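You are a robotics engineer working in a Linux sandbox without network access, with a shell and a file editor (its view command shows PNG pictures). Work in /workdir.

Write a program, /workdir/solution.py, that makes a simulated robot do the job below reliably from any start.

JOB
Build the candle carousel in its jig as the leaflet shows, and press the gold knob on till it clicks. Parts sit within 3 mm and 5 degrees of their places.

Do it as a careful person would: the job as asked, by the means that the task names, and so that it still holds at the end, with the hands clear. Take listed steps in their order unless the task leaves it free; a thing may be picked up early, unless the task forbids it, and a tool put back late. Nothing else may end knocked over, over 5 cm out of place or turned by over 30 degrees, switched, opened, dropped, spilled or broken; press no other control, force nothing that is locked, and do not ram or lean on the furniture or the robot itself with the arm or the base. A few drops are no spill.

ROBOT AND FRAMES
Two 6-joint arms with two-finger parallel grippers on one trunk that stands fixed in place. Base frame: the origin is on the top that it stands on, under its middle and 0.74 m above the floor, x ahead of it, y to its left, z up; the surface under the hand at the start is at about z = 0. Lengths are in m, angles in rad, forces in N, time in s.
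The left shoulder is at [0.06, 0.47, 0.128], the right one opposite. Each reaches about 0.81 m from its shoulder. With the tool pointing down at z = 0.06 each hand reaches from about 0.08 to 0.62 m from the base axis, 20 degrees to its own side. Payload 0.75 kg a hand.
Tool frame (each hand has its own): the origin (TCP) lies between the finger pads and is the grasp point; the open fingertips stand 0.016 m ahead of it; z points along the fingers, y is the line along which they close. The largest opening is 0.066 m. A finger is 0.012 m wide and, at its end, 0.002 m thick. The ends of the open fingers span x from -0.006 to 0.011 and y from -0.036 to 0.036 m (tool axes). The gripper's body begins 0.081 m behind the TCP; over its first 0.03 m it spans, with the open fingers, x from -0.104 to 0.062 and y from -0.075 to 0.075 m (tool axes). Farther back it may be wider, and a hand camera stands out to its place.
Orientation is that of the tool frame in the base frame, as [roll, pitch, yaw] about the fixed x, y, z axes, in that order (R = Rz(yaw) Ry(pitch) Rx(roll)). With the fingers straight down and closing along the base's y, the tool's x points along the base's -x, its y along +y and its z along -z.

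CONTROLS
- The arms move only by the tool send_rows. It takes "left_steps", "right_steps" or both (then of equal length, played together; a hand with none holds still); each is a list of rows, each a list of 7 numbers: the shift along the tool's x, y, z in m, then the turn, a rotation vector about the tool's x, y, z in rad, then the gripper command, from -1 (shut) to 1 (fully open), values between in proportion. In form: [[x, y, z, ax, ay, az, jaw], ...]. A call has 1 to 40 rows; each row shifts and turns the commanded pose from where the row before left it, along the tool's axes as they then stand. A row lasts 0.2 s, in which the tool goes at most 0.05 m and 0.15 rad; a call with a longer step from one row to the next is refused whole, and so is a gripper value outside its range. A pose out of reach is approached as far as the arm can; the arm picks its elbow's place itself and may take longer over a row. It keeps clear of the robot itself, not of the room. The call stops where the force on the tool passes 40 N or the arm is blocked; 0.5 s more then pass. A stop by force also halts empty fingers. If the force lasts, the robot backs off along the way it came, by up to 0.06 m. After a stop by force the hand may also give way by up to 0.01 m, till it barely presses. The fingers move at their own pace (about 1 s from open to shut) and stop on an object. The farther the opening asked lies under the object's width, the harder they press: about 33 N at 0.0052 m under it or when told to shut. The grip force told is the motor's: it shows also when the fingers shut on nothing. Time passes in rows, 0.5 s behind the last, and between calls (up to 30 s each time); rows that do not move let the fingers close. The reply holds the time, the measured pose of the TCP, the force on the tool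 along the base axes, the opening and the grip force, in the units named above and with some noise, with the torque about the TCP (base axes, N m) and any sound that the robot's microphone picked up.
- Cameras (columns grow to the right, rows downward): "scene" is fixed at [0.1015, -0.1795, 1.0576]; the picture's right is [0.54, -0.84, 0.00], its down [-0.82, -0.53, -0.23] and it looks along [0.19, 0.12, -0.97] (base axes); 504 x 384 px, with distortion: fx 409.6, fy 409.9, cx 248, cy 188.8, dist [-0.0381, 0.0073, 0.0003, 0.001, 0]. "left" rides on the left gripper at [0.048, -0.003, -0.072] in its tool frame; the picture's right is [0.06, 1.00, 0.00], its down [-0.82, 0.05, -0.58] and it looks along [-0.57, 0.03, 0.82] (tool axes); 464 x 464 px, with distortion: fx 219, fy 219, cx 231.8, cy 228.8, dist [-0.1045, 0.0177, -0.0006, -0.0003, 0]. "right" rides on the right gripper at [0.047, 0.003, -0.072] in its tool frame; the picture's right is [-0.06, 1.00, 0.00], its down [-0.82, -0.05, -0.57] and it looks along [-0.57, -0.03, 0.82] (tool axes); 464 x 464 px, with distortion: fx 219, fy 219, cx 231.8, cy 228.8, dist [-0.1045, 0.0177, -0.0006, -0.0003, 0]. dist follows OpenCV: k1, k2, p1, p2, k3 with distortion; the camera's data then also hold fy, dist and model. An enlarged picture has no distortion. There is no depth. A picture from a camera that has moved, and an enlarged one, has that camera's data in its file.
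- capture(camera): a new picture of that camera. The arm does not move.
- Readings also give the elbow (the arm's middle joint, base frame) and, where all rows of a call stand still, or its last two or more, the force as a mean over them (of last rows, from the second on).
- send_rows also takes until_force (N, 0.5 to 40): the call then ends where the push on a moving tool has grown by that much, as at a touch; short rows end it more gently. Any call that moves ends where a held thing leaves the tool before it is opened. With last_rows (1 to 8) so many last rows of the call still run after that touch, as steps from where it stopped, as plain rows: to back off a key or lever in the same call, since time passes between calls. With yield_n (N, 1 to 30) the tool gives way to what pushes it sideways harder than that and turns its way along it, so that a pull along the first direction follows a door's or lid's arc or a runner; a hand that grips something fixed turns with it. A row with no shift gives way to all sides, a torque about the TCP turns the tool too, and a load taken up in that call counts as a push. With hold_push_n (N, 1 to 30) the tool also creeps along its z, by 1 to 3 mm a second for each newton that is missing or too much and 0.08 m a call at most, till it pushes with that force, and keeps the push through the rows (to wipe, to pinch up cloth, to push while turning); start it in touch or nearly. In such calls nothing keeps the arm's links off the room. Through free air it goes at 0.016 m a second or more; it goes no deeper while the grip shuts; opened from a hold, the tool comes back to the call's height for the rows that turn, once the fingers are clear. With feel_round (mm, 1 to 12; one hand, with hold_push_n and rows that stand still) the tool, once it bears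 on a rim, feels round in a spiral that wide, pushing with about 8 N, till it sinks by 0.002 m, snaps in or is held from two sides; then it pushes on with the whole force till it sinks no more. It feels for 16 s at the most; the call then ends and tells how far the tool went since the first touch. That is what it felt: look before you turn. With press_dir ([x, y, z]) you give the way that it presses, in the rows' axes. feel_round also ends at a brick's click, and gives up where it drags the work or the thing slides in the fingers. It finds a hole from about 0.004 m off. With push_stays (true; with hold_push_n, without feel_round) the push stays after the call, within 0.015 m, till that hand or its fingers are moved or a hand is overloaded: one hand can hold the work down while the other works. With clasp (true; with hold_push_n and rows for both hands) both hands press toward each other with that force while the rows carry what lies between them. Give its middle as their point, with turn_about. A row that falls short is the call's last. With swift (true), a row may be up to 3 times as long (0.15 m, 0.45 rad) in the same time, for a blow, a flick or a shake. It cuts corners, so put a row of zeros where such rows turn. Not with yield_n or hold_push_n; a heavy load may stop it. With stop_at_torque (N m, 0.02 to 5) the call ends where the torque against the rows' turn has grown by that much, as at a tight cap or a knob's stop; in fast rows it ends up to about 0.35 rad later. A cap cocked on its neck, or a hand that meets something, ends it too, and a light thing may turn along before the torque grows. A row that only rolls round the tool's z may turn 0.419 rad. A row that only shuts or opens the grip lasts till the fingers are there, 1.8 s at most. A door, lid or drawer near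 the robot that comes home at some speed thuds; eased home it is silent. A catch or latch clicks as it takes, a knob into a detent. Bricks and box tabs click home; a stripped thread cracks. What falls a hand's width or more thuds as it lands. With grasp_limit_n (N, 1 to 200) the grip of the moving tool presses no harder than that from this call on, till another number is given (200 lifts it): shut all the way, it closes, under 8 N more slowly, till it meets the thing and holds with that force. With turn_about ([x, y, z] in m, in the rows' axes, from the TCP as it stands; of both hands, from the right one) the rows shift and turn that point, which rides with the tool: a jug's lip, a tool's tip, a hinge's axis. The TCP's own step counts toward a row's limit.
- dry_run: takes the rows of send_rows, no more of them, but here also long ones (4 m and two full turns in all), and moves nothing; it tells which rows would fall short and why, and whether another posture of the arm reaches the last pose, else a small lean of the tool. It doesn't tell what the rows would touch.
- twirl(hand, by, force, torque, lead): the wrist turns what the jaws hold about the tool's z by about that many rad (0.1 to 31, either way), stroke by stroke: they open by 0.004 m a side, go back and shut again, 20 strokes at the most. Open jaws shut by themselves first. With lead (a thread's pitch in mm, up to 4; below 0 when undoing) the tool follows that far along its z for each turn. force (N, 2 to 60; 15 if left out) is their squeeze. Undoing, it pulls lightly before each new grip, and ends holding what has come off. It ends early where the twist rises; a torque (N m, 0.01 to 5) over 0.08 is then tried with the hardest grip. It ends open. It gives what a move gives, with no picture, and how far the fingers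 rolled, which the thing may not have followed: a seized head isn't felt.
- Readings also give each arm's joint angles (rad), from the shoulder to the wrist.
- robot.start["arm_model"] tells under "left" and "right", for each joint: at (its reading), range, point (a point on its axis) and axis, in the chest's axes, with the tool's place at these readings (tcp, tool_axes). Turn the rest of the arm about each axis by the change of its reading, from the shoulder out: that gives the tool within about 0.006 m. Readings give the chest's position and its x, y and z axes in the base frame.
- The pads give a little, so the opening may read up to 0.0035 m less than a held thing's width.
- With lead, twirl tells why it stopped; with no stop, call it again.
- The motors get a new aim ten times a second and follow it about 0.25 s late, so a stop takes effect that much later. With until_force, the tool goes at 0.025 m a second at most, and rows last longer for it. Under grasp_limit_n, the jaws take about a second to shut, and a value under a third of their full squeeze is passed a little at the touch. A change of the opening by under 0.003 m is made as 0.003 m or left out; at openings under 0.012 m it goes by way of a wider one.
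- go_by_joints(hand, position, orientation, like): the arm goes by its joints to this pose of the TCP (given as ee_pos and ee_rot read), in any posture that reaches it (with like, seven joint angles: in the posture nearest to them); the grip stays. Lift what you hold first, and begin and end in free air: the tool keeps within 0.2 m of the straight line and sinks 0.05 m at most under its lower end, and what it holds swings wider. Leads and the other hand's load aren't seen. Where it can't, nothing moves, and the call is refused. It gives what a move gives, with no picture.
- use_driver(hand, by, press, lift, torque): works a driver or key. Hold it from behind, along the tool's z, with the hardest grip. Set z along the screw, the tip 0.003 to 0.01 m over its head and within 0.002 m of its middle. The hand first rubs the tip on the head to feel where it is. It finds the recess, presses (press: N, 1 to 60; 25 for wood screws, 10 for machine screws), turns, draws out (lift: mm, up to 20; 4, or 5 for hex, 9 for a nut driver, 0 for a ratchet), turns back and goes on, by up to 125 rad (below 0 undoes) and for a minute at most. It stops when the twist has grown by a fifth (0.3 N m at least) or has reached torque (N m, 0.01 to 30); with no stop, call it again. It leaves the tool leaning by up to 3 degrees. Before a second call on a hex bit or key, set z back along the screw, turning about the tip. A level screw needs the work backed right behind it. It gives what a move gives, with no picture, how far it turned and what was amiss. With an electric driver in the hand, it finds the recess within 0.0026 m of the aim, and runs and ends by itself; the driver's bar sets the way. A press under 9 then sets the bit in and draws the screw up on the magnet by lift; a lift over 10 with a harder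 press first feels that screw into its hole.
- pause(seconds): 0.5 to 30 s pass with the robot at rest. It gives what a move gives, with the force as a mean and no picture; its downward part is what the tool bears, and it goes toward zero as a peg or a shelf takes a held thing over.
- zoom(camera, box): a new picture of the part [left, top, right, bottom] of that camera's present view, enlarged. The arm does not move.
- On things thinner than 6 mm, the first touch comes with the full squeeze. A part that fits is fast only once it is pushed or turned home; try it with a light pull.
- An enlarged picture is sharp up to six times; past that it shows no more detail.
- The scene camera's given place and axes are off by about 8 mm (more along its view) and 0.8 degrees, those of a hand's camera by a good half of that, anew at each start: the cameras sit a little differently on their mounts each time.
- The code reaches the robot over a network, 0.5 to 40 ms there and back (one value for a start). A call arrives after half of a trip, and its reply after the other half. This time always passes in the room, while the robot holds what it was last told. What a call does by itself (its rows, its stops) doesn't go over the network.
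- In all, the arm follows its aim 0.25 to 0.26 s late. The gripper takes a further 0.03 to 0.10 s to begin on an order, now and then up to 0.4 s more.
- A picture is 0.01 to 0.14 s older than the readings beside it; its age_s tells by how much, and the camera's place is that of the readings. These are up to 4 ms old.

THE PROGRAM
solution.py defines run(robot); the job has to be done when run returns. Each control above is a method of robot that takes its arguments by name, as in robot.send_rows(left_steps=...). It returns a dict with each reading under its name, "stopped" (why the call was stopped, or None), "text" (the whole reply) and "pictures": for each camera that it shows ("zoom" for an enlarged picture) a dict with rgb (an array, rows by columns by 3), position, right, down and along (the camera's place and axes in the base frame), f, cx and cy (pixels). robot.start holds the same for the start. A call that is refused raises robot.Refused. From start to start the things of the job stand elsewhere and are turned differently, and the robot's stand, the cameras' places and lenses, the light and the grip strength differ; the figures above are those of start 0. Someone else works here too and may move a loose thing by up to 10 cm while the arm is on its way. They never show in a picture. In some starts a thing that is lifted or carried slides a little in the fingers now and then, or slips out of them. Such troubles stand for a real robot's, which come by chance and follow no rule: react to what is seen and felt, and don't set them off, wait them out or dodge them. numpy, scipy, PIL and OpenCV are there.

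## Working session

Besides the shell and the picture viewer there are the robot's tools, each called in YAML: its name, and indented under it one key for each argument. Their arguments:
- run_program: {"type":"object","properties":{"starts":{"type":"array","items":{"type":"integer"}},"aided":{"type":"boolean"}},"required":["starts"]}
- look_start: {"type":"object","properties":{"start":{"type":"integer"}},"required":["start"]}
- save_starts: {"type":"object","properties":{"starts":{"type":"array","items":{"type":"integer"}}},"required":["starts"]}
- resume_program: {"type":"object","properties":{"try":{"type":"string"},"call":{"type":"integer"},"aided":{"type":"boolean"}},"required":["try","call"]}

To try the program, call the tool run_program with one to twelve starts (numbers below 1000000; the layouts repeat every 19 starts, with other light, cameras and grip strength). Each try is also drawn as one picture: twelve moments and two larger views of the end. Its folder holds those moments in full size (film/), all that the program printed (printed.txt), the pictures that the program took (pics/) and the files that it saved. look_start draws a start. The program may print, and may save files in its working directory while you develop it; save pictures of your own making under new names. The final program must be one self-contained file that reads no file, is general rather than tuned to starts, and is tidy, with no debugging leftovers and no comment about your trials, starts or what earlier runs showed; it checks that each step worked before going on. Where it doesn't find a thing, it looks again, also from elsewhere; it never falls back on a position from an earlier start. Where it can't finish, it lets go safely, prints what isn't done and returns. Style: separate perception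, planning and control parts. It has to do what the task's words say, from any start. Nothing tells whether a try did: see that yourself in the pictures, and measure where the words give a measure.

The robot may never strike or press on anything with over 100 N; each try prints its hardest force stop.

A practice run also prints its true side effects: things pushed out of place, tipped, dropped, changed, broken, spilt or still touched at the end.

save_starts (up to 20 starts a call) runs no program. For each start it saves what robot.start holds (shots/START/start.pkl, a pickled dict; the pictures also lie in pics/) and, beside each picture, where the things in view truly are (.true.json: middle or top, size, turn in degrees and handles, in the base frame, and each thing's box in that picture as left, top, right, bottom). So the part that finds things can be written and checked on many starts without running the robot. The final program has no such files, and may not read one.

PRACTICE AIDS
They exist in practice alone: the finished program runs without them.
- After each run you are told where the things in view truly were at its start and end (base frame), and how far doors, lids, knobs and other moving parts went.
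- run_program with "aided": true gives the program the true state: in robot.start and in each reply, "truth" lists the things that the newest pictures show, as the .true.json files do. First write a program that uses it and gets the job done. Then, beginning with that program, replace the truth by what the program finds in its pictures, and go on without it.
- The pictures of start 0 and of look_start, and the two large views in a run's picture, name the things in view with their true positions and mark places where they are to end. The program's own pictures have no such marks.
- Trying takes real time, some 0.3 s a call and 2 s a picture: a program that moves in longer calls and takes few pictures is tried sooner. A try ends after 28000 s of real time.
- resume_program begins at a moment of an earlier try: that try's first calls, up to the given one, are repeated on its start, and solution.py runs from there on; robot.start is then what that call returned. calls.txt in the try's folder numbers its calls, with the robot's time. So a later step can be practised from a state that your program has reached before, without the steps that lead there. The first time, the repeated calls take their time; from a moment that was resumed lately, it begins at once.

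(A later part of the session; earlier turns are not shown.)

```bash
cd /workdir; cat src/e_arm.py src/f_plan.py src/f_seats.py
```

```text
# ======================================================================================
# Planning: the arms
# ======================================================================================

SHOULDERS = {"left": np.array([0.06, 0.47, 0.128]), "right": np.array([0.06, -0.47, 0.128])}
UPPER_ARM, ELBOW_KINK = np.hypot(0.3, 0.05955), np.arctan2(0.3, 0.05955)
FOREARM, WRIST_TO_TCP = 0.3, 0.1997
TOOL_AXES = np.array([[0.0, 0, 1], [0, 1, 0], [-1, 0, 0]])
# Well inside the joints' ranges, and away from the stretched elbow and the straight wrist.
LOWEST = np.array([-2.0, -1.45, 0.38, -2.4, 0.3, -2.75])
HIGHEST = np.array([2.0, 1.1, 2.75, 2.4, 2.02, 2.75])


def frames(rot, pos):
    out = np.zeros(rot.shape[:-2] + (4, 4))
    out[..., :3, :3], out[..., :3, 3], out[..., 3, 3] = rot, pos, 1
    return out


def slack(joints):
    """How far the nearest joint is from the end of its working range; negative beyond it."""
    return np.minimum(joints - LOWEST, HIGHEST - joints).min(-1)


def tool_at(place, heading, tilt):
    """Tool poses whose fingers lean from straight down by the tilt, toward the heading."""
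    return frames(about(2, heading) @ about(1, np.pi / 2 - np.asarray(tilt)) @ TOOL_AXES, place)


def weight_torques(joints):
    """Roughly what the arm's own weight asks of each joint, in N m."""
    _, shoulder, elbow, roll, pitch, _ = np.moveaxis(np.asarray(joints), -1, 0)
    slope = np.pi / 2 - shoulder - elbow
    level, steep = np.cos(slope), np.sin(slope)
    at_elbow = 2.9 * level + 0.53 * (level * np.cos(pitch) + steep * np.cos(roll) * np.sin(pitch))
    return np.stack([0 * slope, at_elbow + 5.5 * np.cos(ELBOW_KINK - shoulder), at_elbow,
                     -0.53 * level * np.sin(roll) * np.sin(pitch),
                     0.53 * (level * np.cos(roll) * np.cos(pitch) + steep * np.sin(pitch)), 0 * slope], -1)


class Arm:
    """How one arm stands, given the readings of its joints. The errors are the joints' offsets
    and the shift and turn of the arm on its stand and of the camera on its mount."""

    DOUBT = np.r_[np.array([1.5, 1, 1, 3, 2.5, 3]) * DEG, doubt((4, 4, 1.5), (0.5, 0.5, 0.1)), doubt((4, 4, 8), 0.5)]

    def __init__(self, side, given_mount=None):
        self.side, self.given_mount = side, frame() if given_mount is None else given_mount
        self.assume(np.zeros(18))

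    def assume(self, errors):
        self.errors, self.offsets = errors, errors[:6]
        self.root = nudged(frame(pos=SHOULDERS[self.side]), errors[6:12])
        self.mount = self.given_mount @ nudged(frame(), errors[12:])

    def links(self, joints):
        """The frames of forearm and tool, for one set of joint angles or many."""
        q = np.moveaxis(joints + self.offsets, -1, 0)
        waist = about(2, q[0])
        elbow = UPPER_ARM * (waist @ about(1, q[1] - ELBOW_KINK))[..., 0]
        fore = waist @ about(1, q[1] + q[2] - np.pi / 2)
        tool = fore @ about(0, q[3]) @ about(1, q[4]) @ about(0, q[5]) @ TOOL_AXES
        tcp = elbow + FOREARM * fore[..., 0] + WRIST_TO_TCP * tool[..., 2]
        return self.root @ frames(fore, elbow), self.root @ frames(tool, tcp)

    def kink(self, joints):
        """The corner of the upper arm, which sticks out behind the elbow."""
        q = np.moveaxis(joints + self.offsets, -1, 0)
        return apply(self.root, UPPER_ARM * np.sin(ELBOW_KINK) * (about(2, q[0]) @ about(1, q[1]))[..., 2])

    def tool(self, joints):
        return self.links(joints)[1]

    def lens(self, joints):
        return self.tool(joints) @ self.mount

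    def joints(self, tool):
        """Joint angles for tool poses; the elbow is left stretched where one is out of reach."""
        tool = inverse(self.root) @ tool
        wrist = tool[..., :3, 3] - WRIST_TO_TCP * tool[..., :3, 2]
        out, up, span = norm(wrist[..., :2]), wrist[..., 2], norm(wrist)
        waist = np.arctan2(wrist[..., 1], wrist[..., 0])
        rise = np.arctan2(up, out) + np.arccos(np.clip((UPPER_ARM ** 2 + span ** 2 - FOREARM ** 2)
                                                       / (2 * UPPER_ARM * span), -1, 1))
        slope = np.arctan2(up - UPPER_ARM * np.sin(rise), out - UPPER_ARM * np.cos(rise))
        rest = about(1, slope) @ about(2, -waist) @ tool[..., :3, :3] @ TOOL_AXES.T
        return np.stack([waist, ELBOW_KINK - rise, np.pi / 2 - slope - ELBOW_KINK + rise,
                         np.arctan2(rest[..., 1, 0], -rest[..., 2, 0]), np.arccos(np.clip(rest[..., 0, 0], -1, 1)),
                         np.arctan2(rest[..., 0, 1], rest[..., 0, 2])], -1) - self.offsets

    def slopes(self, joints, point):
        """How a point that rides with the tool moves for a radian of each joint (3 by 6)."""
        local = np.r_[apply(inverse(self.tool(joints)), point), 1]
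        return ((self.tool(joints + 1e-5 * np.eye(6)) @ local)[:, :3] - point).T / 1e-5

    def straight(self, start, goal, step):
        """Joint angles along the straight line between two tool poses."""
        twist = twist_between(start, goal)
        count = int(max(norm(twist[:3]), 0.2 * norm(twist[3:])) / step) + 1
        return self.joints(np.array([nudged(start, twist * k / count) for k in range(1, count + 1)]))

    def parked(self):
        outward = -np.sign(SHOULDERS[self.side][1]) * 8 * DEG
        return self.joints(tool_at(SHOULDERS[self.side] + about(2, outward) @ (0.27, 0, 0.17), outward, 15 * DEG))


class Calibration:
    """Finds the arms' errors and the place of the base from what the hand cameras saw."""

    def __init__(self, arms):
        self.arms = arms
        self.place, self.settled = np.zeros(3), None
        self.base_sights = {side: [] for side in arms}
        self.finger_sights = {side: [] for side in arms}

    @property
    def base(self):
        return standing(self.place[0], self.place[1], 0.0, self.place[2])

    @staticmethod
    def sight(lens, other, least):
        """A fitted lens as seen from another frame, with a matrix that weighs departures from it."""
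        axes = np.kron(np.eye(2), other[:3, :3])
        spread = axes.T @ lens.spread @ axes + np.diag(least ** 2)
        return inverse(other) @ lens.pose, np.linalg.inv(np.linalg.cholesky(spread))

    def saw_base(self, side, read, lens, base):
        self.base_sights[side].append((read, *self.sight(lens, base, doubt(0.3, 0.07))))

    def saw_fingers(self, side, lens, tool):
        self.finger_sights[side].append(self.sight(lens, tool, doubt(0.2, 0.08)))

    def misfit(self, values):
        self.place = values[:3]
        rows = [] if self.settled is None else [(self.place - self.settled) * 1e6]
        for (side, arm), errors in zip(self.arms.items(), values[3:].reshape(len(self.arms), -1)):
            arm.assume(errors)
            rows.append(errors / arm.DOUBT)
            if self.base_sights[side]:
                read, seen, weights = map(np.array, zip(*self.base_sights[side]))
                twists = twist_between(seen, inverse(self.base) @ arm.lens(read))
                rows.append(np.einsum("nij,nj->ni", weights, twists).ravel())
            rows += [weights @ twist_between(seen, arm.mount) for seen, weights in self.finger_sights[side]]
        return np.concatenate(rows)

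    def solve(self):
        values = np.concatenate([self.place] + [arm.errors for arm in self.arms.values()])
        for _ in range(4):
            misfit = self.misfit(values)
            slopes = np.array([self.misfit(values + step) - misfit for step in 1e-6 * np.eye(len(values))]).T / 1e-6
            trust = 1 / np.sqrt(1 + np.abs(misfit) / 3)
            step = np.linalg.lstsq(slopes * trust[:, None], -misfit * trust, rcond=None)[0]
            values = values + step
            if np.abs(step).max() < 5e-4:
                break
        return self.misfit(values)
# ======================================================================================
# Planning: clearances, paths and viewpoints
# ======================================================================================

LEVERS = np.array([0.55, 0.55, 0.45, 0.2, 0.25, 0.12])    # metres that the hand goes for a radian
TRAVEL_GAP = 0.02                                         # kept from known things on the way
FAR = 0.06                                                # larger gaps aren't told apart
DICE = np.random.default_rng(0)


def depth_outside(planes, points):
    """For points (..., 3), about how far they are from the nearest of the blocks."""
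    flat = np.pad(points.reshape(-1, 3), ((0, 0), (0, 1)), constant_values=1).astype(np.float32)
    heights = planes.transpose(1, 0, 2).reshape(-1, 4).astype(np.float32) @ flat.T
    return heights.reshape(6, len(planes), -1).max(0).min(0).reshape(points.shape[:-1])


def gaps(bulk, poses, fixed):
    """For each pose of a bulk made of blocks: its gap to the fixed bulk, and to the table."""
    points = bulk.balls[:, :3] @ np.swapaxes(poses[:, :3, :3], 1, 2) + poses[:, None, :3, 3]
    low, high = points.min((0, 1)) - FAR, points.max((0, 1)) + FAR
    gap = np.full(len(poses), FAR)
    balls = fixed.balls[((fixed.balls[:, :3] > low) & (fixed.balls[:, :3] < high)).all(1)]
    if len(balls):
        local = (balls[:, :3] - poses[:, None, :3, 3]) @ poses[:, :3, :3]
        gap = np.minimum(gap, (depth_outside(bulk.planes, local) - balls[:, 3]).min(1))
    nearest = np.where(fixed.planes[..., :3] > 0, low, high)
    planes = fixed.planes[((fixed.planes[..., :3] * nearest).sum(-1) + fixed.planes[..., 3] < 0).all(1)]
    if len(planes):
        gap = np.minimum(gap, depth_outside(planes, points).min(1))
    return np.c_[gap, points[..., 2].min(1)]


def clear_stretch(start, end, clear):
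    """Postures in small steps from the start toward the end, as far as they are clear; and
    whether that is all the way."""
    steps = np.linspace(start, end, int(norm((end - start) * LEVERS) / 0.007) + 2)[1:]
    for first in range(0, len(steps), 16):
        good = clear(steps[first:first + 16])
        if not good.all():
            return steps[:first + good.argmin()], False
    return steps, True


def join(ends, targets, clear):
    """Grows a tree from each end, in turn toward a target and toward the other tree, till they
    meet. Gives the postures from the first end to the second, or None."""
    ways = [[[end]] for end in ends]

    def grow(tree, target):
        way = tree[norm((np.array([way[-1] for way in tree]) - target) * LEVERS).argmin()]
        steps, whole = clear_stretch(way[-1], target, clear)
        for step in [*steps[1:-1:3], *steps[-1:]] if whole else steps[1:-1:3]:
            way = way + [step]
            tree.append(way)
        return way, whole

    for count, target in enumerate(targets):
        own = grow(ways[count % 2], target)[0]
        other, met = grow(ways[1 - count % 2], own[-1])
        if met:
            return (own + other[-2::-1])[::-1 if count % 2 else 1]
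    return None


def corners_of(way, clear):
    """Cuts a way short wherever that is clear."""
    corners, here = [way[0]], 0
    while here < len(way) - 1:
        ahead = np.unique(np.linspace(here + 1, len(way) - 1, 14).astype(int))[::-1]
        here = next((k for k in ahead[:-1] if clear_stretch(way[here], way[k], clear)[1]), here + 1)
        corners.append(way[here])
    return corners


class Room:
    """Tells how clear one arm, with its hand and what that holds, is of everything else. Paths
    keep above the floor, a height that no loose thing reaches."""

    def __init__(self, arm, hand, things, floor):
        self.arm, self.hand, self.things, self.floor = arm, hand, things, floor
        self.with_turret = Bulk.of([(things, frame()), (TURRET, arm.root)])

    def gaps(self, joints):
        out = []
        for start in range(0, len(joints), 24):
            fore, tool = self.arm.links(joints[start:start + 24])
            out.append(np.minimum(gaps(self.hand, tool, self.with_turret), gaps(FOREARM_BULK, fore, self.things)))
        out = np.vstack(out + [np.zeros((0, 2))])
        out[:, 0] = np.minimum(out[:, 0], (SIDE_BOUND - 42) * MM - np.abs(self.arm.kink(joints)[:, 1]))
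        return out

    def route(self, start, goal):
        """Corners of a clear path in joint space, or None. The margins grow from what the two
        ends have to the full travelling margins; more slowly, if there is no other way."""
        ends = np.array([start, goal])
        end_gaps = self.gaps(ends) - 2 * MM
        for share, count in ((1, 150), (0.6, 250), (0.3, 500)):
            least = np.minimum(end_gaps, np.maximum(share * end_gaps, 3 * MM))

            def clear(joints):
                away = norm((joints[:, None] - ends) * LEVERS)[..., None]
                needed = np.minimum((least + away * share * (0.1, 0.35)).min(1), (TRAVEL_GAP, self.floor))
                return (self.gaps(joints) >= needed).all(1)

            way = join(ends, [goal, *self.detours(start, goal, count)], clear)
            if way is not None:
                return np.array(corners_of(way, clear))
        return None

    def detours(self, start, goal, count):
        """Random postures above, behind and beside the direct way and its two ends."""
        share = np.clip(DICE.uniform(-0.5, 1.5, (count, 1)), 0, 1)
        tools = self.arm.tool(start + share * (goal - start))
        inward = unit((self.arm.root[:3, 3] - tools[:, :3, 3]) * (1, 1, 0))
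        shift = DICE.uniform(0, 0.25, share.shape) * UP + DICE.uniform(-0.03, 0.2, share.shape) * inward
        size = DICE.uniform(0.2, 1, share.shape)
        tools[:, :3, 3] += shift * size
        joints = self.arm.joints(tools) + DICE.normal(0, 1, (count, 6)) * size * (0.2, 0.05, 0.05, 0.1, 0.15, 0.2)
        return np.clip(joints, LOWEST, HIGHEST)


def viewpoints(arm, target, distances, slopes, count=1500):
    """Random reachable postures whose camera sees the target, clear of the fingers, from
    within the given ranges of distance and of the angle at which it looks down."""
    bearing, slope = DICE.uniform(-np.pi, np.pi, count), DICE.uniform(*slopes, count) * DEG
    sight = np.c_[np.cos(slope) * np.cos(bearing), np.cos(slope) * np.sin(bearing), -np.sin(slope)]
    eyes = target - sight * DICE.uniform(*distances, (count, 1))
    tools = tool_at(eyes, bearing + DICE.uniform(-20, 20, count) * DEG, DICE.uniform(62, 85, count) * DEG - slope)
    tools[:, :3, 3] -= tools[:, :3, :3] @ arm.mount[:3, 3]
    joints = arm.joints(tools)
    return joints[slack(joints) > 0.05]


# ======================================================================================
# Planning: grips and seats
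# ======================================================================================

HEADINGS = np.arange(0, 360, 7.5) * DEG
APPROACH = 45 * MM       # the hand comes and goes by this much along its fingers
ENTRY_SLACK = 9 * MM     # room beside each finger on the way in
EXIT_SLACK = 4 * MM      # and on the way out
LEAST_GAP = 4 * MM

Move = collections.namedtuple("Move", "hand part tool merit seat")


class Seat:
    """Where a part belongs: on its carrier, or midway between two. On its way down it passes
    gates, each given as its height over the seat and the play there (mm); the first is the mouth."""

    def __init__(self, carriers, place, gates):
        self.carriers, self.place, self.gates = carriers, np.array(place) * MM, np.array(gates) * MM
        self.mouth = self.gates[0, 0]

    @property
    def pose(self):
        points = [apply(carrier.pose, self.place) for carrier in self.carriers]
        if len(points) == 1:
            return frame(self.carriers[0].pose[:3, :3], points[0])
        span = points[1] - points[0]
        return standing(*np.mean(points, 0), np.arctan2(span[1], span[0]))

    def pose_for(self, kind, pose, height=0.0):
        """The nearest to a part's pose that is upright at this height over the seat."""
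        seat = self.pose
        if kind is BAR:
            rot = seat[:3, :3] @ about(2, np.pi * (seat[:3, 0] @ pose[:3, 0] < 0))
        else:
            rot = swing(pose[:3, 2], seat[:3, 2]) @ pose[:3, :3]
        return frame(rot, apply(seat, height * UP))

    def offset(self, part):
        """How far the part's foot is beside where it belongs, and how high above it."""
        wanted = self.pose_for(part.kind, part.pose)
        local = apply(inverse(wanted) @ part.pose, part.kind.feet) - part.kind.feet
        return norm(local[:, :2]).max(), local[:, 2].max()

    def holds(self, part):
        beside, above = self.offset(part)
        return beside < 2.5 * MM and abs(above) < 2 * MM and lean_of(inverse(self.pose) @ part.pose) < 3.5 * DEG


class Spot(Seat):
    """A free place on the table, where a part can be set down for a new grip."""

    def __init__(self, pose):
        super().__init__([Body([], pose)], (0, 0, 0), [(4, 4)])


def leaflet_steps(bench):
    """Each step as a kind of part and its seats, made once the steps before it are done."""
    base = bench.base
    yield TURNTABLE, [Seat([base], (0, 0, WASHER_TOP), [(PIN_TOP - WASHER_TOP, 1.0)])]
    turntable, = bench.seated(TURNTABLE)
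    yield SNOWMAN, [Seat([turntable], (*at, DISC_TOP), [(RING_RIM - DISC_TOP, 0.5)]) for at in RING_PLACES]
    yield CANDLE, [Seat([base], (*at, CUP_FLOOR), [(CUP_RIM - CUP_FLOOR, 0.4)]) for at in CUP_PLACES]
    yield PILLAR, [Seat([base], (*at, BASE_TOP - PILLAR_FOOT), [(PILLAR_FOOT, 0.5)]) for at in PILLAR_PLACES]
    above_pillars = WASHER_TOP - (BASE_TOP - PILLAR_FOOT + PILLAR_HEAD)
    yield BAR, [Seat(bench.seated(PILLAR), (0, 0, PILLAR_HEAD),
                     [(above_pillars + SPINDLE_TOP, 1.5), (above_pillars + SHAFT_TOP, 0.7), (PILLAR_TOP - PILLAR_HEAD, 0.8)])]
    yield FAN, [Seat([turntable], (0, 0, SHAFT_TOP), [(SPINDLE_TOP - SHAFT_TOP, 0.8)])]
    yield KNOB, [Seat([turntable], (0, 0, SHAFT_TOP + HUB_TOP), [(SPINDLE_TOP - SHAFT_TOP - HUB_TOP, 0.8)])]


def backed(tools, distance):
    return tools @ frame(pos=(0, 0, -distance))


def raised(tools, height):
    return frame(pos=(0, 0, height)) @ tools


@functools.cache
def grips_on(kind):
    """Tool poses in the frame of a part that they grip, each with how much it is liked."""
    shifts = (0, -25 * MM, 25 * MM) if kind is BAR else (0,)
    return [(tool_at((shift, 0, height), 0.0, tilt) @ frame(pos=-PAD), -0.3 * rank - 0.6 * level - 20 * abs(shift))
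            for rank, tilt in enumerate(kind.tilts) for level, height in enumerate(kind.heights) for shift in shifts]


def turns_of(kind):
    """The turns about its axis under which a part is gripped and seated alike."""
    return frames(about(2, np.array([0, np.pi]) if kind is BAR else HEADINGS), 0)


def lift_of(kind):
    """How high a part is lifted straight up: clear of a rack, a seat or low neighbours."""
    return 30 * MM if kind in (PILLAR, TURNTABLE) else 45 * MM


def ease(joints):
    """How well an arm makes fine moves in these postures: best with the elbow bent, the
    forearm sloping down and the wrist not rolled."""
    droop = joints[:, 1] + joints[:, 2] - np.pi / 2
    return (np.minimum(joints[:, 2] - 1, 0) / 0.3 + np.clip(droop - 0.25, -0.3, 0) / 0.25
            - np.abs(joints[:, 3:]) @ (0.4, 0, 0.1))


def hover_of(kind):
    """How high over its seat's mouth a part waits; a long one may hang lower than it was gripped."""
    return np.clip(kind.height - min(kind.heights) + 3 * MM, 22 * MM, 45 * MM)


class Planner:
    """Chooses which hand takes which part to which seat, and with what grip."""

    def __init__(self, bench, least_gap=LEAST_GAP, least_slack=0.03):
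        self.bench, self.least_gap, self.least_slack = bench, least_gap, least_slack
        self.whim = 0.0    # how much chance has a say; raised when a plan has failed

    def room(self, hand, kind, beside, without=()):
        bulk = hand_bulk(round(min(kind.width + 2 * beside, FULL_OPENING) / MM))
        return self.bench.room(hand, bulk, without, other_arm=False)

    def easiest(self, room, stages):
        """The merit and the first stage of the alternative that does best at its worst stage
        (tool poses by stage and alternative). Room to spare and an easy posture count."""
        joints = room.arm.joints(np.array(stages))
        spare = slack(joints).min(0)
        gap = np.where(spare > self.least_slack, FAR, -1.0)
        for stage in joints:
            able = gap > self.least_gap
            beside, below = room.gaps(stage[able]).T
            gap[able] = np.minimum(gap[able], np.where(below > MM, beside, 0))
        merit = (np.minimum(gap, 0.016) / 0.008 + np.minimum(spare, 0.25) / 0.2 + ease(joints[0])
                 + DICE.normal(0, self.whim, len(gap)))
        merit[gap <= self.least_gap] = -np.inf
        return merit.max(), stages[0][merit.argmax()]

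    def picking(self, room, part, grip):
        tools = part.pose @ turns_of(part.kind) @ grip
        return self.easiest(room, [tools, backed(tools, APPROACH), raised(tools, 70 * MM), raised(tools, 35 * MM),
                                   backed(tools, APPROACH / 2), raised(backed(tools, APPROACH), 25 * MM)])

    def placing(self, room, kind, seat, grip):
        tools = seat.pose @ turns_of(kind) @ grip
        return self.easiest(room, [tools, raised(tools, seat.mouth / 2), raised(tools, seat.mouth + hover_of(kind)),
                                   backed(tools, APPROACH / 2), backed(tools, APPROACH)])

    def ways_to_pick(self, parts, keys):
        """For each key (hand, number of the grip) that works: its merit, part and tool pose."""
        kind, ways = parts[0].kind, {}
        for hand, part in itertools.product(self.bench.hands, parts):
            room = self.room(hand, kind, ENTRY_SLACK, [part])
            for number, (grip, liking) in enumerate(grips_on(kind)):
                if (hand, number) in keys:
                    merit, tool = self.picking(room, part, grip)
                    if merit + liking > ways.get((hand, number), [-np.inf])[0]:
                        ways[hand, number] = merit + liking, part, tool
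        return ways

    def ways_to_place(self, kind, seats, keys):
        """For each key that works: its merit and seat."""
        ways = {}
        for hand in self.bench.hands:
            room = self.room(hand, kind, EXIT_SLACK)
            for seat, (number, (grip, _)) in itertools.product(seats, enumerate(grips_on(kind))):
                if (hand, number) in keys:
                    merit = self.placing(room, kind, seat, grip)[0]
                    if merit > ways.get((hand, number), [-np.inf])[0]:
                        ways[hand, number] = merit, seat
        return ways

    def keys(self, kind):
        return list(itertools.product(self.bench.hands, range(len(grips_on(kind)))))

    def move(self, parts, seats):
        """The next move: straight to the hardest of the seats, while there is most room; or
        else to a spot from where a seat can be reached."""
        kind = parts[0].kind
        picks = self.ways_to_pick(parts, self.keys(kind))
        moves = [self.best(picks, self.ways_to_place(kind, [seat], picks)) for seat in seats]
        move = (min(filter(None, moves), key=lambda move: move.merit, default=None)
                or self.relay(kind, picks, self.ways_to_place(kind, seats, self.keys(kind)), self))
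        if not move:
            raise Trouble(f"no hand can take a {kind.name} to its place")
        return move

    @staticmethod
    def best(picks, placings):
        both = [key for key in picks if key in placings]
        if not both:
            return None
        key = max(both, key=lambda key: picks[key][0] + placings[key][0])
        return Move(key[0], *picks[key][1:], *placings[key])

    def relay(self, kind, picks, placings, later):
        """A move to the spot that best suits both the first grip and the second, which the
        later planner judges; or None."""
        found = []
        for spot in later.bench.free_spots(kind)[:100] if picks and placings else ():
            onward = later.ways_to_pick([Part(kind, spot.pose)], placings)
            down = self.ways_to_place(kind, [spot], picks) if onward else None
            if down:
                found.append((min(max(way[0] for way in ways.values()) for ways in (onward, down)), down))
            if len(found) >= 6:
                break
        return self.best(picks, max(found, key=lambda pair: pair[0])[1]) if found else None

    def move_aside(self, kind):
        """If the carousel, as it grows, would hem this kind's part in: a move to a better spot."""
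        future = copy.copy(self.bench)
        future.things = list(self.bench.things)
        for earlier, seats in leaflet_steps(future):
            if earlier is kind:
                break
            future.things += [Part(earlier, seat.pose, seat) for seat in seats]
        later, parts, keys = Planner(future, 15 * MM), self.bench.loose(kind), self.keys(kind)
        if not parts or later.ways_to_pick(parts, keys):
            return None
        return self.relay(kind, self.ways_to_pick(parts, keys), Planner(future).ways_to_place(kind, seats, keys), later)
```

```bash
cd /workdir; cat src/g_hand.py src/h_bench.py src/i_scout.py
```

```text
# ======================================================================================
# Control
# ======================================================================================

FULL_OPENING = 66 * MM
COMPLIANCE = np.array([3, 2.85, 3.2, 6, 7, 7]) * 1e-3    # of the joints, in rad for a N m


class Trouble(Exception):
    """A step didn't go as meant."""


def pose_in(reply, side):
    return frame(Rotation.from_euler("xyz", reply[side + "_ee_rot"]).as_matrix(), reply[side + "_ee_pos"])


def lens_in(picture):
    axes = np.c_[picture["right"], picture["down"], picture["along"]]
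    return frame(Rotation.from_matrix(axes).as_matrix(), picture["position"])


class Link:
    """The robot, with its latest readings."""

    def __init__(self, robot):
        self.robot, self.reply = robot, robot.start

    def call(self, name, **arguments):
        try:
            reply = getattr(self.robot, name)(**arguments)
        except self.robot.Refused as refusal:
            raise Trouble(f"{name} was refused: {refusal}") from refusal
        if "left_ee_pos" in reply:
            self.reply = reply
        return reply

    def picture(self, camera, box=None):
        reply = self.call("capture", camera=camera) if box is None else self.call("zoom", camera=camera, box=box)
        return next(iter(reply["pictures"].values()))


class Hand:
    """Moves one arm by its joint angles. A joint hangs off its command by its load and trails
    it by its friction; both are allowed for, and what is left over is learnt on the way."""

    def __init__(self, link, side):
        self.link, self.side = link, side
        self.as_read = Arm(side)
        self.arm = Arm(side, inverse(pose_in(link.reply, side)) @ lens_in(link.reply["pictures"][side]))
        self.aim, self.aim_known = pose_in(link.reply, side), False
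        self.asked_opening = FULL_OPENING
        self.learnt = np.zeros((2, 6))
        self.held, self.in_hand = None, None
        self.heard = ""

    @property
    def joints(self):
        return self.as_read.joints(pose_in(self.link.reply, self.side))

    @property
    def command(self):
        return self.as_read.joints(self.aim)

    @property
    def tool(self):
        return self.arm.tool(self.joints)

    @property
    def opening(self):
        return self.link.reply[self.side + "_grip_width"]

    @property
    def force(self):
        return np.array(self.link.reply[self.side + "_ft_force"])

    @property
    def empty(self):
        return self.opening < 1.5 * MM

    def play(self, joints, way):
        """By how much the joints' readings lie above their commands when they go that way (+1, -1, 0)."""
        torque = weight_torques(joints)
        friction = np.array([3.3, 3.5, 8.5, 3.5, 4, 3]) + np.abs(torque) * (0, 1.7, 0, 0, 0, 0)
        usual = torque * COMPLIANCE - way * friction * 1e-3
        return usual + self.learnt[0] + way * self.learnt[1]

    def send(self, commands, **options):
        """Plays commanded joint angles, one set a row. The robot takes rows to 0.1 mm and
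        1 mrad, so each row makes up for what the one before lost."""
        rows = []
        for pose in self.as_read.tool(np.array(commands)):
            step = inverse(self.aim) @ pose
            shift, spin = step[:3, 3].round(4), turn_vector(step[:3, :3]).round(3)
            self.aim = self.aim @ frame(turn(spin), shift)
            rows.append(np.r_[shift, spin, 2 * self.asked_opening / FULL_OPENING - 1].tolist())
        for start in range(0, len(rows), 40):
            reply = self.link.call("send_rows", **{self.side + "_steps": rows[start:start + 40]}, **options)
            self.heard += reply["text"]
            if reply["stopped"]:
                self.aim, self.aim_known = self.as_read.tool(self.joints - self.play(self.joints, 0)), False
                raise Trouble(f"the {self.side} arm was stopped: {reply['stopped']}")

    def follow(self, path, learn=False):
        """Goes through joint angles, one set a row."""
        path = np.vstack([self.joints, path])
        ways = np.clip(np.diff(path, axis=0) / 0.0003, -1, 1)
        self.send(path[1:] - self.play(path[1:], ways))
        if learn:
            sure = (np.abs(ways[-1]) == 1) & (ways[-1] * (path[-1] - path[max(-4, -len(path))]) > 0.006)
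            self.learnt += 0.15 * sure * np.clip(self.joints - path[-1], -0.008, 0.008) * (np.ones(6), ways[-1])

    def travel(self, corners):
        """Goes along a path in joint space, slowing down at each corner."""
        path = []
        for start, end in zip(corners, corners[1:]):
            tools = self.arm.tool(np.linspace(start, end, 21))
            twists = twist_between(tools[:-1], tools[1:])
            count = int(20 * max(norm(twists[:, :3]).max() / 0.028, norm(twists[:, 3:]).max() / 0.095)) + 3
            pace = np.minimum(np.minimum(np.arange(count) + 0.7, np.arange(count)[::-1] + 0.4), 1.8)
            path += list(start + np.outer(pace.cumsum() / pace.sum(), end - start))
        self.follow(path, learn=True)

    def line(self, goal, step=0.01, learn=False):
        path = self.arm.straight(self.tool, goal, step)
        if slack(path).min() < -0.12:
            raise Trouble(f"the {self.side} arm doesn't reach")
        self.follow(path, learn)

    def relax(self):
        """Takes the load off the joints, so that friction alone holds them where they are."""
        self.send([self.joints - self.play(self.joints, 0)])

    def jump(self, joints):
        """Goes by the robot's own joint motion, which also makes the commanded pose known."""
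        pose = self.as_read.tool(joints - self.play(joints, 0))
        place, angles = pose[:3, 3].round(4), Rotation.from_matrix(pose[:3, :3]).as_euler("xyz").round(3)
        self.link.call("go_by_joints", hand=self.side, position=place.tolist(), orientation=angles.tolist(),
                       like=list(self.link.reply[self.side + "_joint angles"]))
        self.aim, self.aim_known = frame(Rotation.from_euler("xyz", angles).as_matrix(), place), True

    def grip(self, opening):
        self.asked_opening = np.clip(opening, 0, FULL_OPENING)
        self.send([self.command])

    def view(self, lens, around=None, radius=None):
        """A picture; if a place is given, an enlarged one that shows the radius around it."""
        box = None
        if around is not None:
            wide = View(self.link.robot.start["pictures"][self.side], lens)
            middle, depth = wide.project(around)
            half = np.clip(radius / max(depth, 0.02) * wide.focal[0], wide.size[0] / 12 + 1, wide.size[0] / 2 - 1)
            middle = np.clip(middle, half, wide.size - half)
            box = [int(value) for value in np.r_[middle - half, middle + half]]
        return View(self.link.picture(self.side, box), lens, [self.fingers()])

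    def lens(self):
        return Body([], self.arm.lens(self.joints))

    def fingers(self):
        return Body(fingers(round(self.opening / MM * 4) / 4), self.tool)

    def bodies(self):
        """What the arm hides from other cameras."""
        fore, tool = self.arm.links(self.joints)
        return [self.fingers(), Body(PALM, tool), Body([FOREARM_BLOCK], fore)]

    def bulk(self, opening=None):
        """The hand with what it holds, in the tool frame."""
        pieces = [(hand_bulk(round((opening or self.opening) / MM)), np.eye(4))]
        return Bulk.of(pieces + ([(self.held.kind.load, self.in_hand)] if self.held else []))


class Approach:
    """Brings a tool to goals along one direction. After the same run-up every joint trails its
    command alike, so what one run missed by is made up for in the next."""

    def __init__(self, hand, goal, run_up):
        self.hand, self.along, end = hand, unit(run_up), hand.arm.joints(goal)
        back = hand.arm.joints(shifted(goal, run_up)) - end
        self.way = np.where(back > 0, -1, 1)
        self.back = -self.way * np.maximum(np.abs(back), 0.005)
        self.trail, self.runs, self.unloaded = hand.play(end, self.way), 0, hand.force

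    def run(self, goal):
        """Goes to the start of the run-up, and from there to the goal; tells whether it got there."""
        hand, end = self.hand, self.hand.arm.joints(goal)
        if slack(end) < -0.15:
            raise Trouble(f"the {hand.side} arm doesn't reach")
        lead = hand.arm.straight(hand.tool, hand.arm.tool(end + self.back), 8 * MM)
        lead -= self.trail + hand.play(end, -self.way) - hand.play(end, self.way)
        hand.send([*lead, lead[-1], *(end + np.outer(np.linspace(1, 0, 6), self.back) - self.trail)])
        if self.runs and self.short_of(goal) > 3.5 * MM and self.load() > 4:
            return False
        self.runs, self.unloaded = self.runs + 1, hand.force
        self.trail += (hand.joints - hand.command - self.trail) * max(1 / self.runs, 0.5)
        return True

    def short_of(self, goal):
        return (self.hand.tool[:3, 3] - goal[:3, 3]) @ self.along

    def load(self):
        """How much harder than at the end of the last free run the tool is pushed back."""
        return (self.hand.force - self.unloaded) @ self.along

    def go_on(self, goal):
        """Goes farther the same way, till the tool is at the goal or meets something."""
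        hand, beyond = self.hand, 0.0
        hand.send(hand.arm.straight(hand.tool, goal, 2.5 * MM) - self.trail)
        for _ in range(3):
            if self.short_of(goal) < 0.6 * MM or self.load() > 3.5:
                break
            beyond += min(self.short_of(goal), 2.5 * MM)
            hand.send([hand.arm.joints(shifted(goal, -beyond * self.along)) - self.trail] * 2)

    def push(self, goal, newtons):
        """Strains the joints so that they push that much harder, and steers the pads back
        toward the line that runs through the goal."""
        hand, pad = self.hand, apply(self.hand.tool, PAD)
        aside = apply(goal, PAD) - pad
        aside -= (aside @ self.along) * self.along
        step = newtons * COMPLIANCE * (-self.along @ hand.arm.slopes(hand.joints, pad))
        step += hand.arm.joints(shifted(hand.tool, 0.7 * aside / max(norm(aside) / (2 * MM), 1))) - hand.joints
        hand.send(hand.command + np.outer((0.5, 1, 1), step))

    def miss(self, goal, points):
        """How far, across the approach, points of the tool frame are from where the goal has them."""
        return norm(np.cross(apply(self.hand.tool, points) - apply(goal, points), self.along)).max()

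    def settle(self, goal, points, tolerance, tries=5):
        """Repeats the run till the points are near enough; stops if the way is barred or the grip changes."""
        opening = self.hand.opening
        for _ in range(tries):
            if not self.run(goal) or abs(self.hand.opening - opening) > MM or self.miss(goal, points) < tolerance:
                break
# ======================================================================================
# The bench: what stands where, and how the hands get about and look at it
# ======================================================================================

LENS_DOUBT = doubt(1.2, 0.3)
MIDDLE = np.array([0.33, 0.0, 0.0])


class Bench:
    def __init__(self, robot):
        self.link = Link(robot)
        self.hands = [Hand(self.link, side) for side in SHOULDERS]
        self.calibration = Calibration({hand.side: hand.arm for hand in self.hands})
        self.base, self.things, self.surveyed = None, [], False

    def other(self, hand):
        return self.hands[hand is self.hands[0]]

    def all(self, kind):
        return [thing for thing in self.things if thing.kind is kind]

    def seated(self, kind):
        return [part for part in self.all(kind) if part.seat]

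    def loose(self, kind):
        return [part for part in self.all(kind) if not part.seat]

    def reseat(self):
        """Lets the snowmen follow the turntable, which spins freely."""
        for part in self.seated(SNOWMAN):
            part.pose = part.seat.pose_for(SNOWMAN, part.pose)

    def room(self, hand, bulk=None, without=(), other_arm=True):
        """The room for one hand, among all things but those left out."""
        other = self.other(hand)
        pieces = [(BOUNDS, frame()), (POLE, frame()), (TURRET, other.arm.root)]
        pieces += [(thing.kind.bulk, thing.pose) for thing in self.things if thing not in (*without, hand.held)]
        if other_arm:
            fore, tool = other.arm.links(other.joints)
            pieces += [(other.bulk(), tool), (FOREARM_BULK, fore)]
        tall = not self.surveyed or any(part is not hand.held for part in self.loose(TURNTABLE))
        return Room(hand.arm, bulk or hand.bulk(), Bulk.of(pieces), 0.205 if tall else 0.085)

    def route(self, hand, joints):
        """A clear path for a hand as things stand; or None."""
        if not hand.aim_known:
            hand.jump(hand.joints)
        room = self.room(hand)
        alone = self.room(hand, other_arm=False).gaps(joints[None])[0, 0]
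        return room.route(hand.joints, joints) if room.gaps(joints[None])[0, 0] >= min(alone, 0.03) else None

    def go(self, hand, joints):
        """Takes a hand to a posture by a clear path; the other hand makes way if it has to."""
        if norm((joints - hand.joints) * LEVERS) < 0.01:
            return
        corners, other = self.route(hand, joints), self.other(hand)
        if corners is None and norm((other.joints - other.arm.parked()) * LEVERS) > 0.03:
            self.park(other)
            corners = self.route(hand, joints)
        if corners is None:
            raise Trouble(f"no clear way for the {hand.side} arm")
        hand.travel(corners)

    def park(self, hand):
        if norm((hand.joints - hand.arm.parked()) * LEVERS) > 0.03:
            corners = self.route(hand, hand.arm.parked())
            if corners is None:
                raise Trouble(f"no clear way back for the {hand.side} arm")
            hand.travel(corners)

    def view(self, hand, lens, around=None, radius=None):
        view = hand.view(lens, around, radius)
        view.riders += self.other(hand).bodies()
        return view

    def viewpoints(self, hand, target, distances, slopes, merit, gap=0.025):
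        """Clear postures for a look at the target, those with the most merit first."""
        joints = viewpoints(hand.arm, target, distances, slopes)
        room = self.room(hand, other_arm=self.other(hand).held is not None)
        joints = joints[(room.gaps(joints) > (gap, room.floor - 0.02)).all(1)]
        return joints[np.argsort(-merit(joints))] if len(joints) else joints

    def visibility(self, hand, joints, points, scene):
        """For each posture, the share of the points that the camera shows, clear of the scene
        and of its own open fingers."""
        tools, mount = hand.arm.tool(joints), hand.arm.mount
        eyes, seen = (tools @ mount)[:, :3, 3], []
        for point in points:
            rays = unit(np.einsum("nji,nj->ni", tools[:, :3, :3], point - eyes))
            blocked = [np.isfinite(solid.cast(mount[:3, 3], rays)[0]) for solid in fingers(FULL_OPENING / MM)]
            seen.append((rays @ mount[:3, 2] > np.cos(43 * DEG)) & ~np.any(blocked, 0)
                        & (cast(scene, point, unit(eyes - point))[0] > norm(eyes - point)))
        return np.mean(seen, 0)

    def free_spots(self, kind):
        """Bare places on the table with room for a part, those between the two arms first."""
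        places = np.c_[DICE.uniform(0.14, 0.52, 600), DICE.uniform(-0.4, 0.4, 600), np.zeros(600)]
        poses = frames(about(2, DICE.uniform(0, np.pi, 600)), places)
        outline = kind.load if kind is BAR else Bulk(disc(kind.radius / MM, 0, kind.height / MM))
        fixed = self.room(self.hands[0], other_arm=False).with_turret
        poses = poses[gaps(outline, poses, fixed)[:, 0] > 0.025]
        poses = np.array([pose for pose in poses if self.bare(apply(pose, outline.balls[:, :3]))]).reshape(-1, 4, 4)
        return [Spot(pose) for pose in poses[np.argsort(norm(poses[:, :3, 3] - (0.25, 0, 0)))]]

    def bare(self, points):
        return True

    def wake(self):
        """Lifts the hands from wherever they stand and parks them."""
        for hand in self.hands:
            inward = unit((SHOULDERS[hand.side] - hand.tool[:3, 3]) * (1, 1, 0))
            hand.send(hand.arm.straight(hand.tool, shifted(hand.tool, 0.07 * (UP + inward)), 0.02))
            hand.jump(hand.arm.parked())

    def meet_base(self, hand):
        """Looks for the base with a hand whose errors aren't known yet."""
        aims = [MIDDLE + (0, y, 0) for y in (0, -0.25, 0.25)] + [MIDDLE - (0.15, 0, 0)] * 2
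        if self.base:
            aims.insert(0, self.base.point(0))
        for aim in aims:
            for _ in range(3):
                self.go(hand, self.fresh_viewpoint(hand, aim, (0.33, 0.45), (45, 75)))
                view = self.view(hand, hand.lens())
                aim = green_patch(view)
                if aim is None:
                    break
                base, lens = fit_base(view, aim)
                if base.support > 0.55:
                    if self.base is None:
                        self.base = Part(BASE, base.pose)
                        self.things.append(self.base)
                        self.calibration.place = np.r_[base.pose[:2, 3], yaw_of(base.pose)]
                    if abs(wrap(yaw_of(base.pose) - yaw_of(self.base.pose))) > np.pi / 2:
                        base.pose = base.pose @ standing(0, 0, 0, np.pi)
                    return self.learn(hand, lens, base)
        raise Trouble("the base wasn't found")

    def fresh_viewpoint(self, hand, target, distances, slopes):
        """A viewpoint near the target, in a posture unlike those that the base was seen from."""
        known = np.array([sight[0] for sight in self.calibration.base_sights[hand.side]] + [hand.joints])

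        def merit(joints):
            novelty = norm((joints[:, None] - known) * (1, 1, 1, 0.8, 1, 0.5)).min(1)
            return np.minimum(novelty, 0.9) - 3 * norm(hand.arm.tool(joints)[:, :3, 3] - target)

        for more in (0, 0.15, 0.3):
            for joints in self.viewpoints(hand, target, (distances[0], distances[1] + more),
                                          (slopes[0] - 60 * more, slopes[1]), merit):
                return joints
        raise Trouble(f"the {hand.side} hand finds no viewpoint")

    def learn(self, hand, lens, base):
        self.calibration.saw_base(hand.side, hand.joints, lens, base.pose)
        self.calibration.solve()
        self.base.pose = self.calibration.base

    def study_fingers(self, hand, wide):
        """Finds how the camera sits on the hand from where it shows the fingertips."""
        grip, lens = hand.fingers(), hand.lens()
        wide.lens = lens
        doubts = {lens: doubt(6, 0.6)}
        fit([wide], [grip], doubts, (24, 18, 12, 8, 5), [grip])
        close = hand.view(lens, apply(grip.pose, (0, 0, 0.008)), hand.opening / 2 + 0.02)
        close.riders = []
        fit([wide, close], [grip], doubts, (6, 4, 3, 2), [grip])
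        if grip.support > 0.55:
            self.calibration.saw_fingers(hand.side, lens, grip.pose)

    def calibrate(self):
        """Has each hand look at the base, and at its own fingers, in several postures."""
        for hand in self.hands:
            self.meet_base(hand)
            for opening in (0.066, 0.02, 0.04, 0.02, 0.066, 0.04, 0.066, 0.066, 0.066, 0.066):
                hand.asked_opening = opening
                self.go(hand, self.fresh_viewpoint(hand, self.base.point(0), (0.28, 0.42), (35, 88)))
                lens = hand.lens()
                views = [self.view(hand, lens)]
                fit(views, self.things, {lens: doubt(8, 2)}, (16, 10, 6, 4), [self.base])
                views.append(self.view(hand, lens, self.base.point(0.02), 0.125))
                fit(views, self.things, {lens: doubt(8, 2)}, (5, 3, 2, 2), [self.base])
                if self.base.support > 0.55:
                    self.learn(hand, lens, self.base)
                if len(self.calibration.finger_sights[hand.side]) < 3:
                    views[0].riders = []
                    self.study_fingers(hand, views[0])
                if len(self.calibration.base_sights[hand.side]) >= 7:
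                    break
            self.park(hand)
        self.calibration.solve()
        self.calibration.settled = self.calibration.place.copy()
        self.base.pose = self.calibration.base
class Scout:
    def __init__(self, bench):
        self.bench = bench
```

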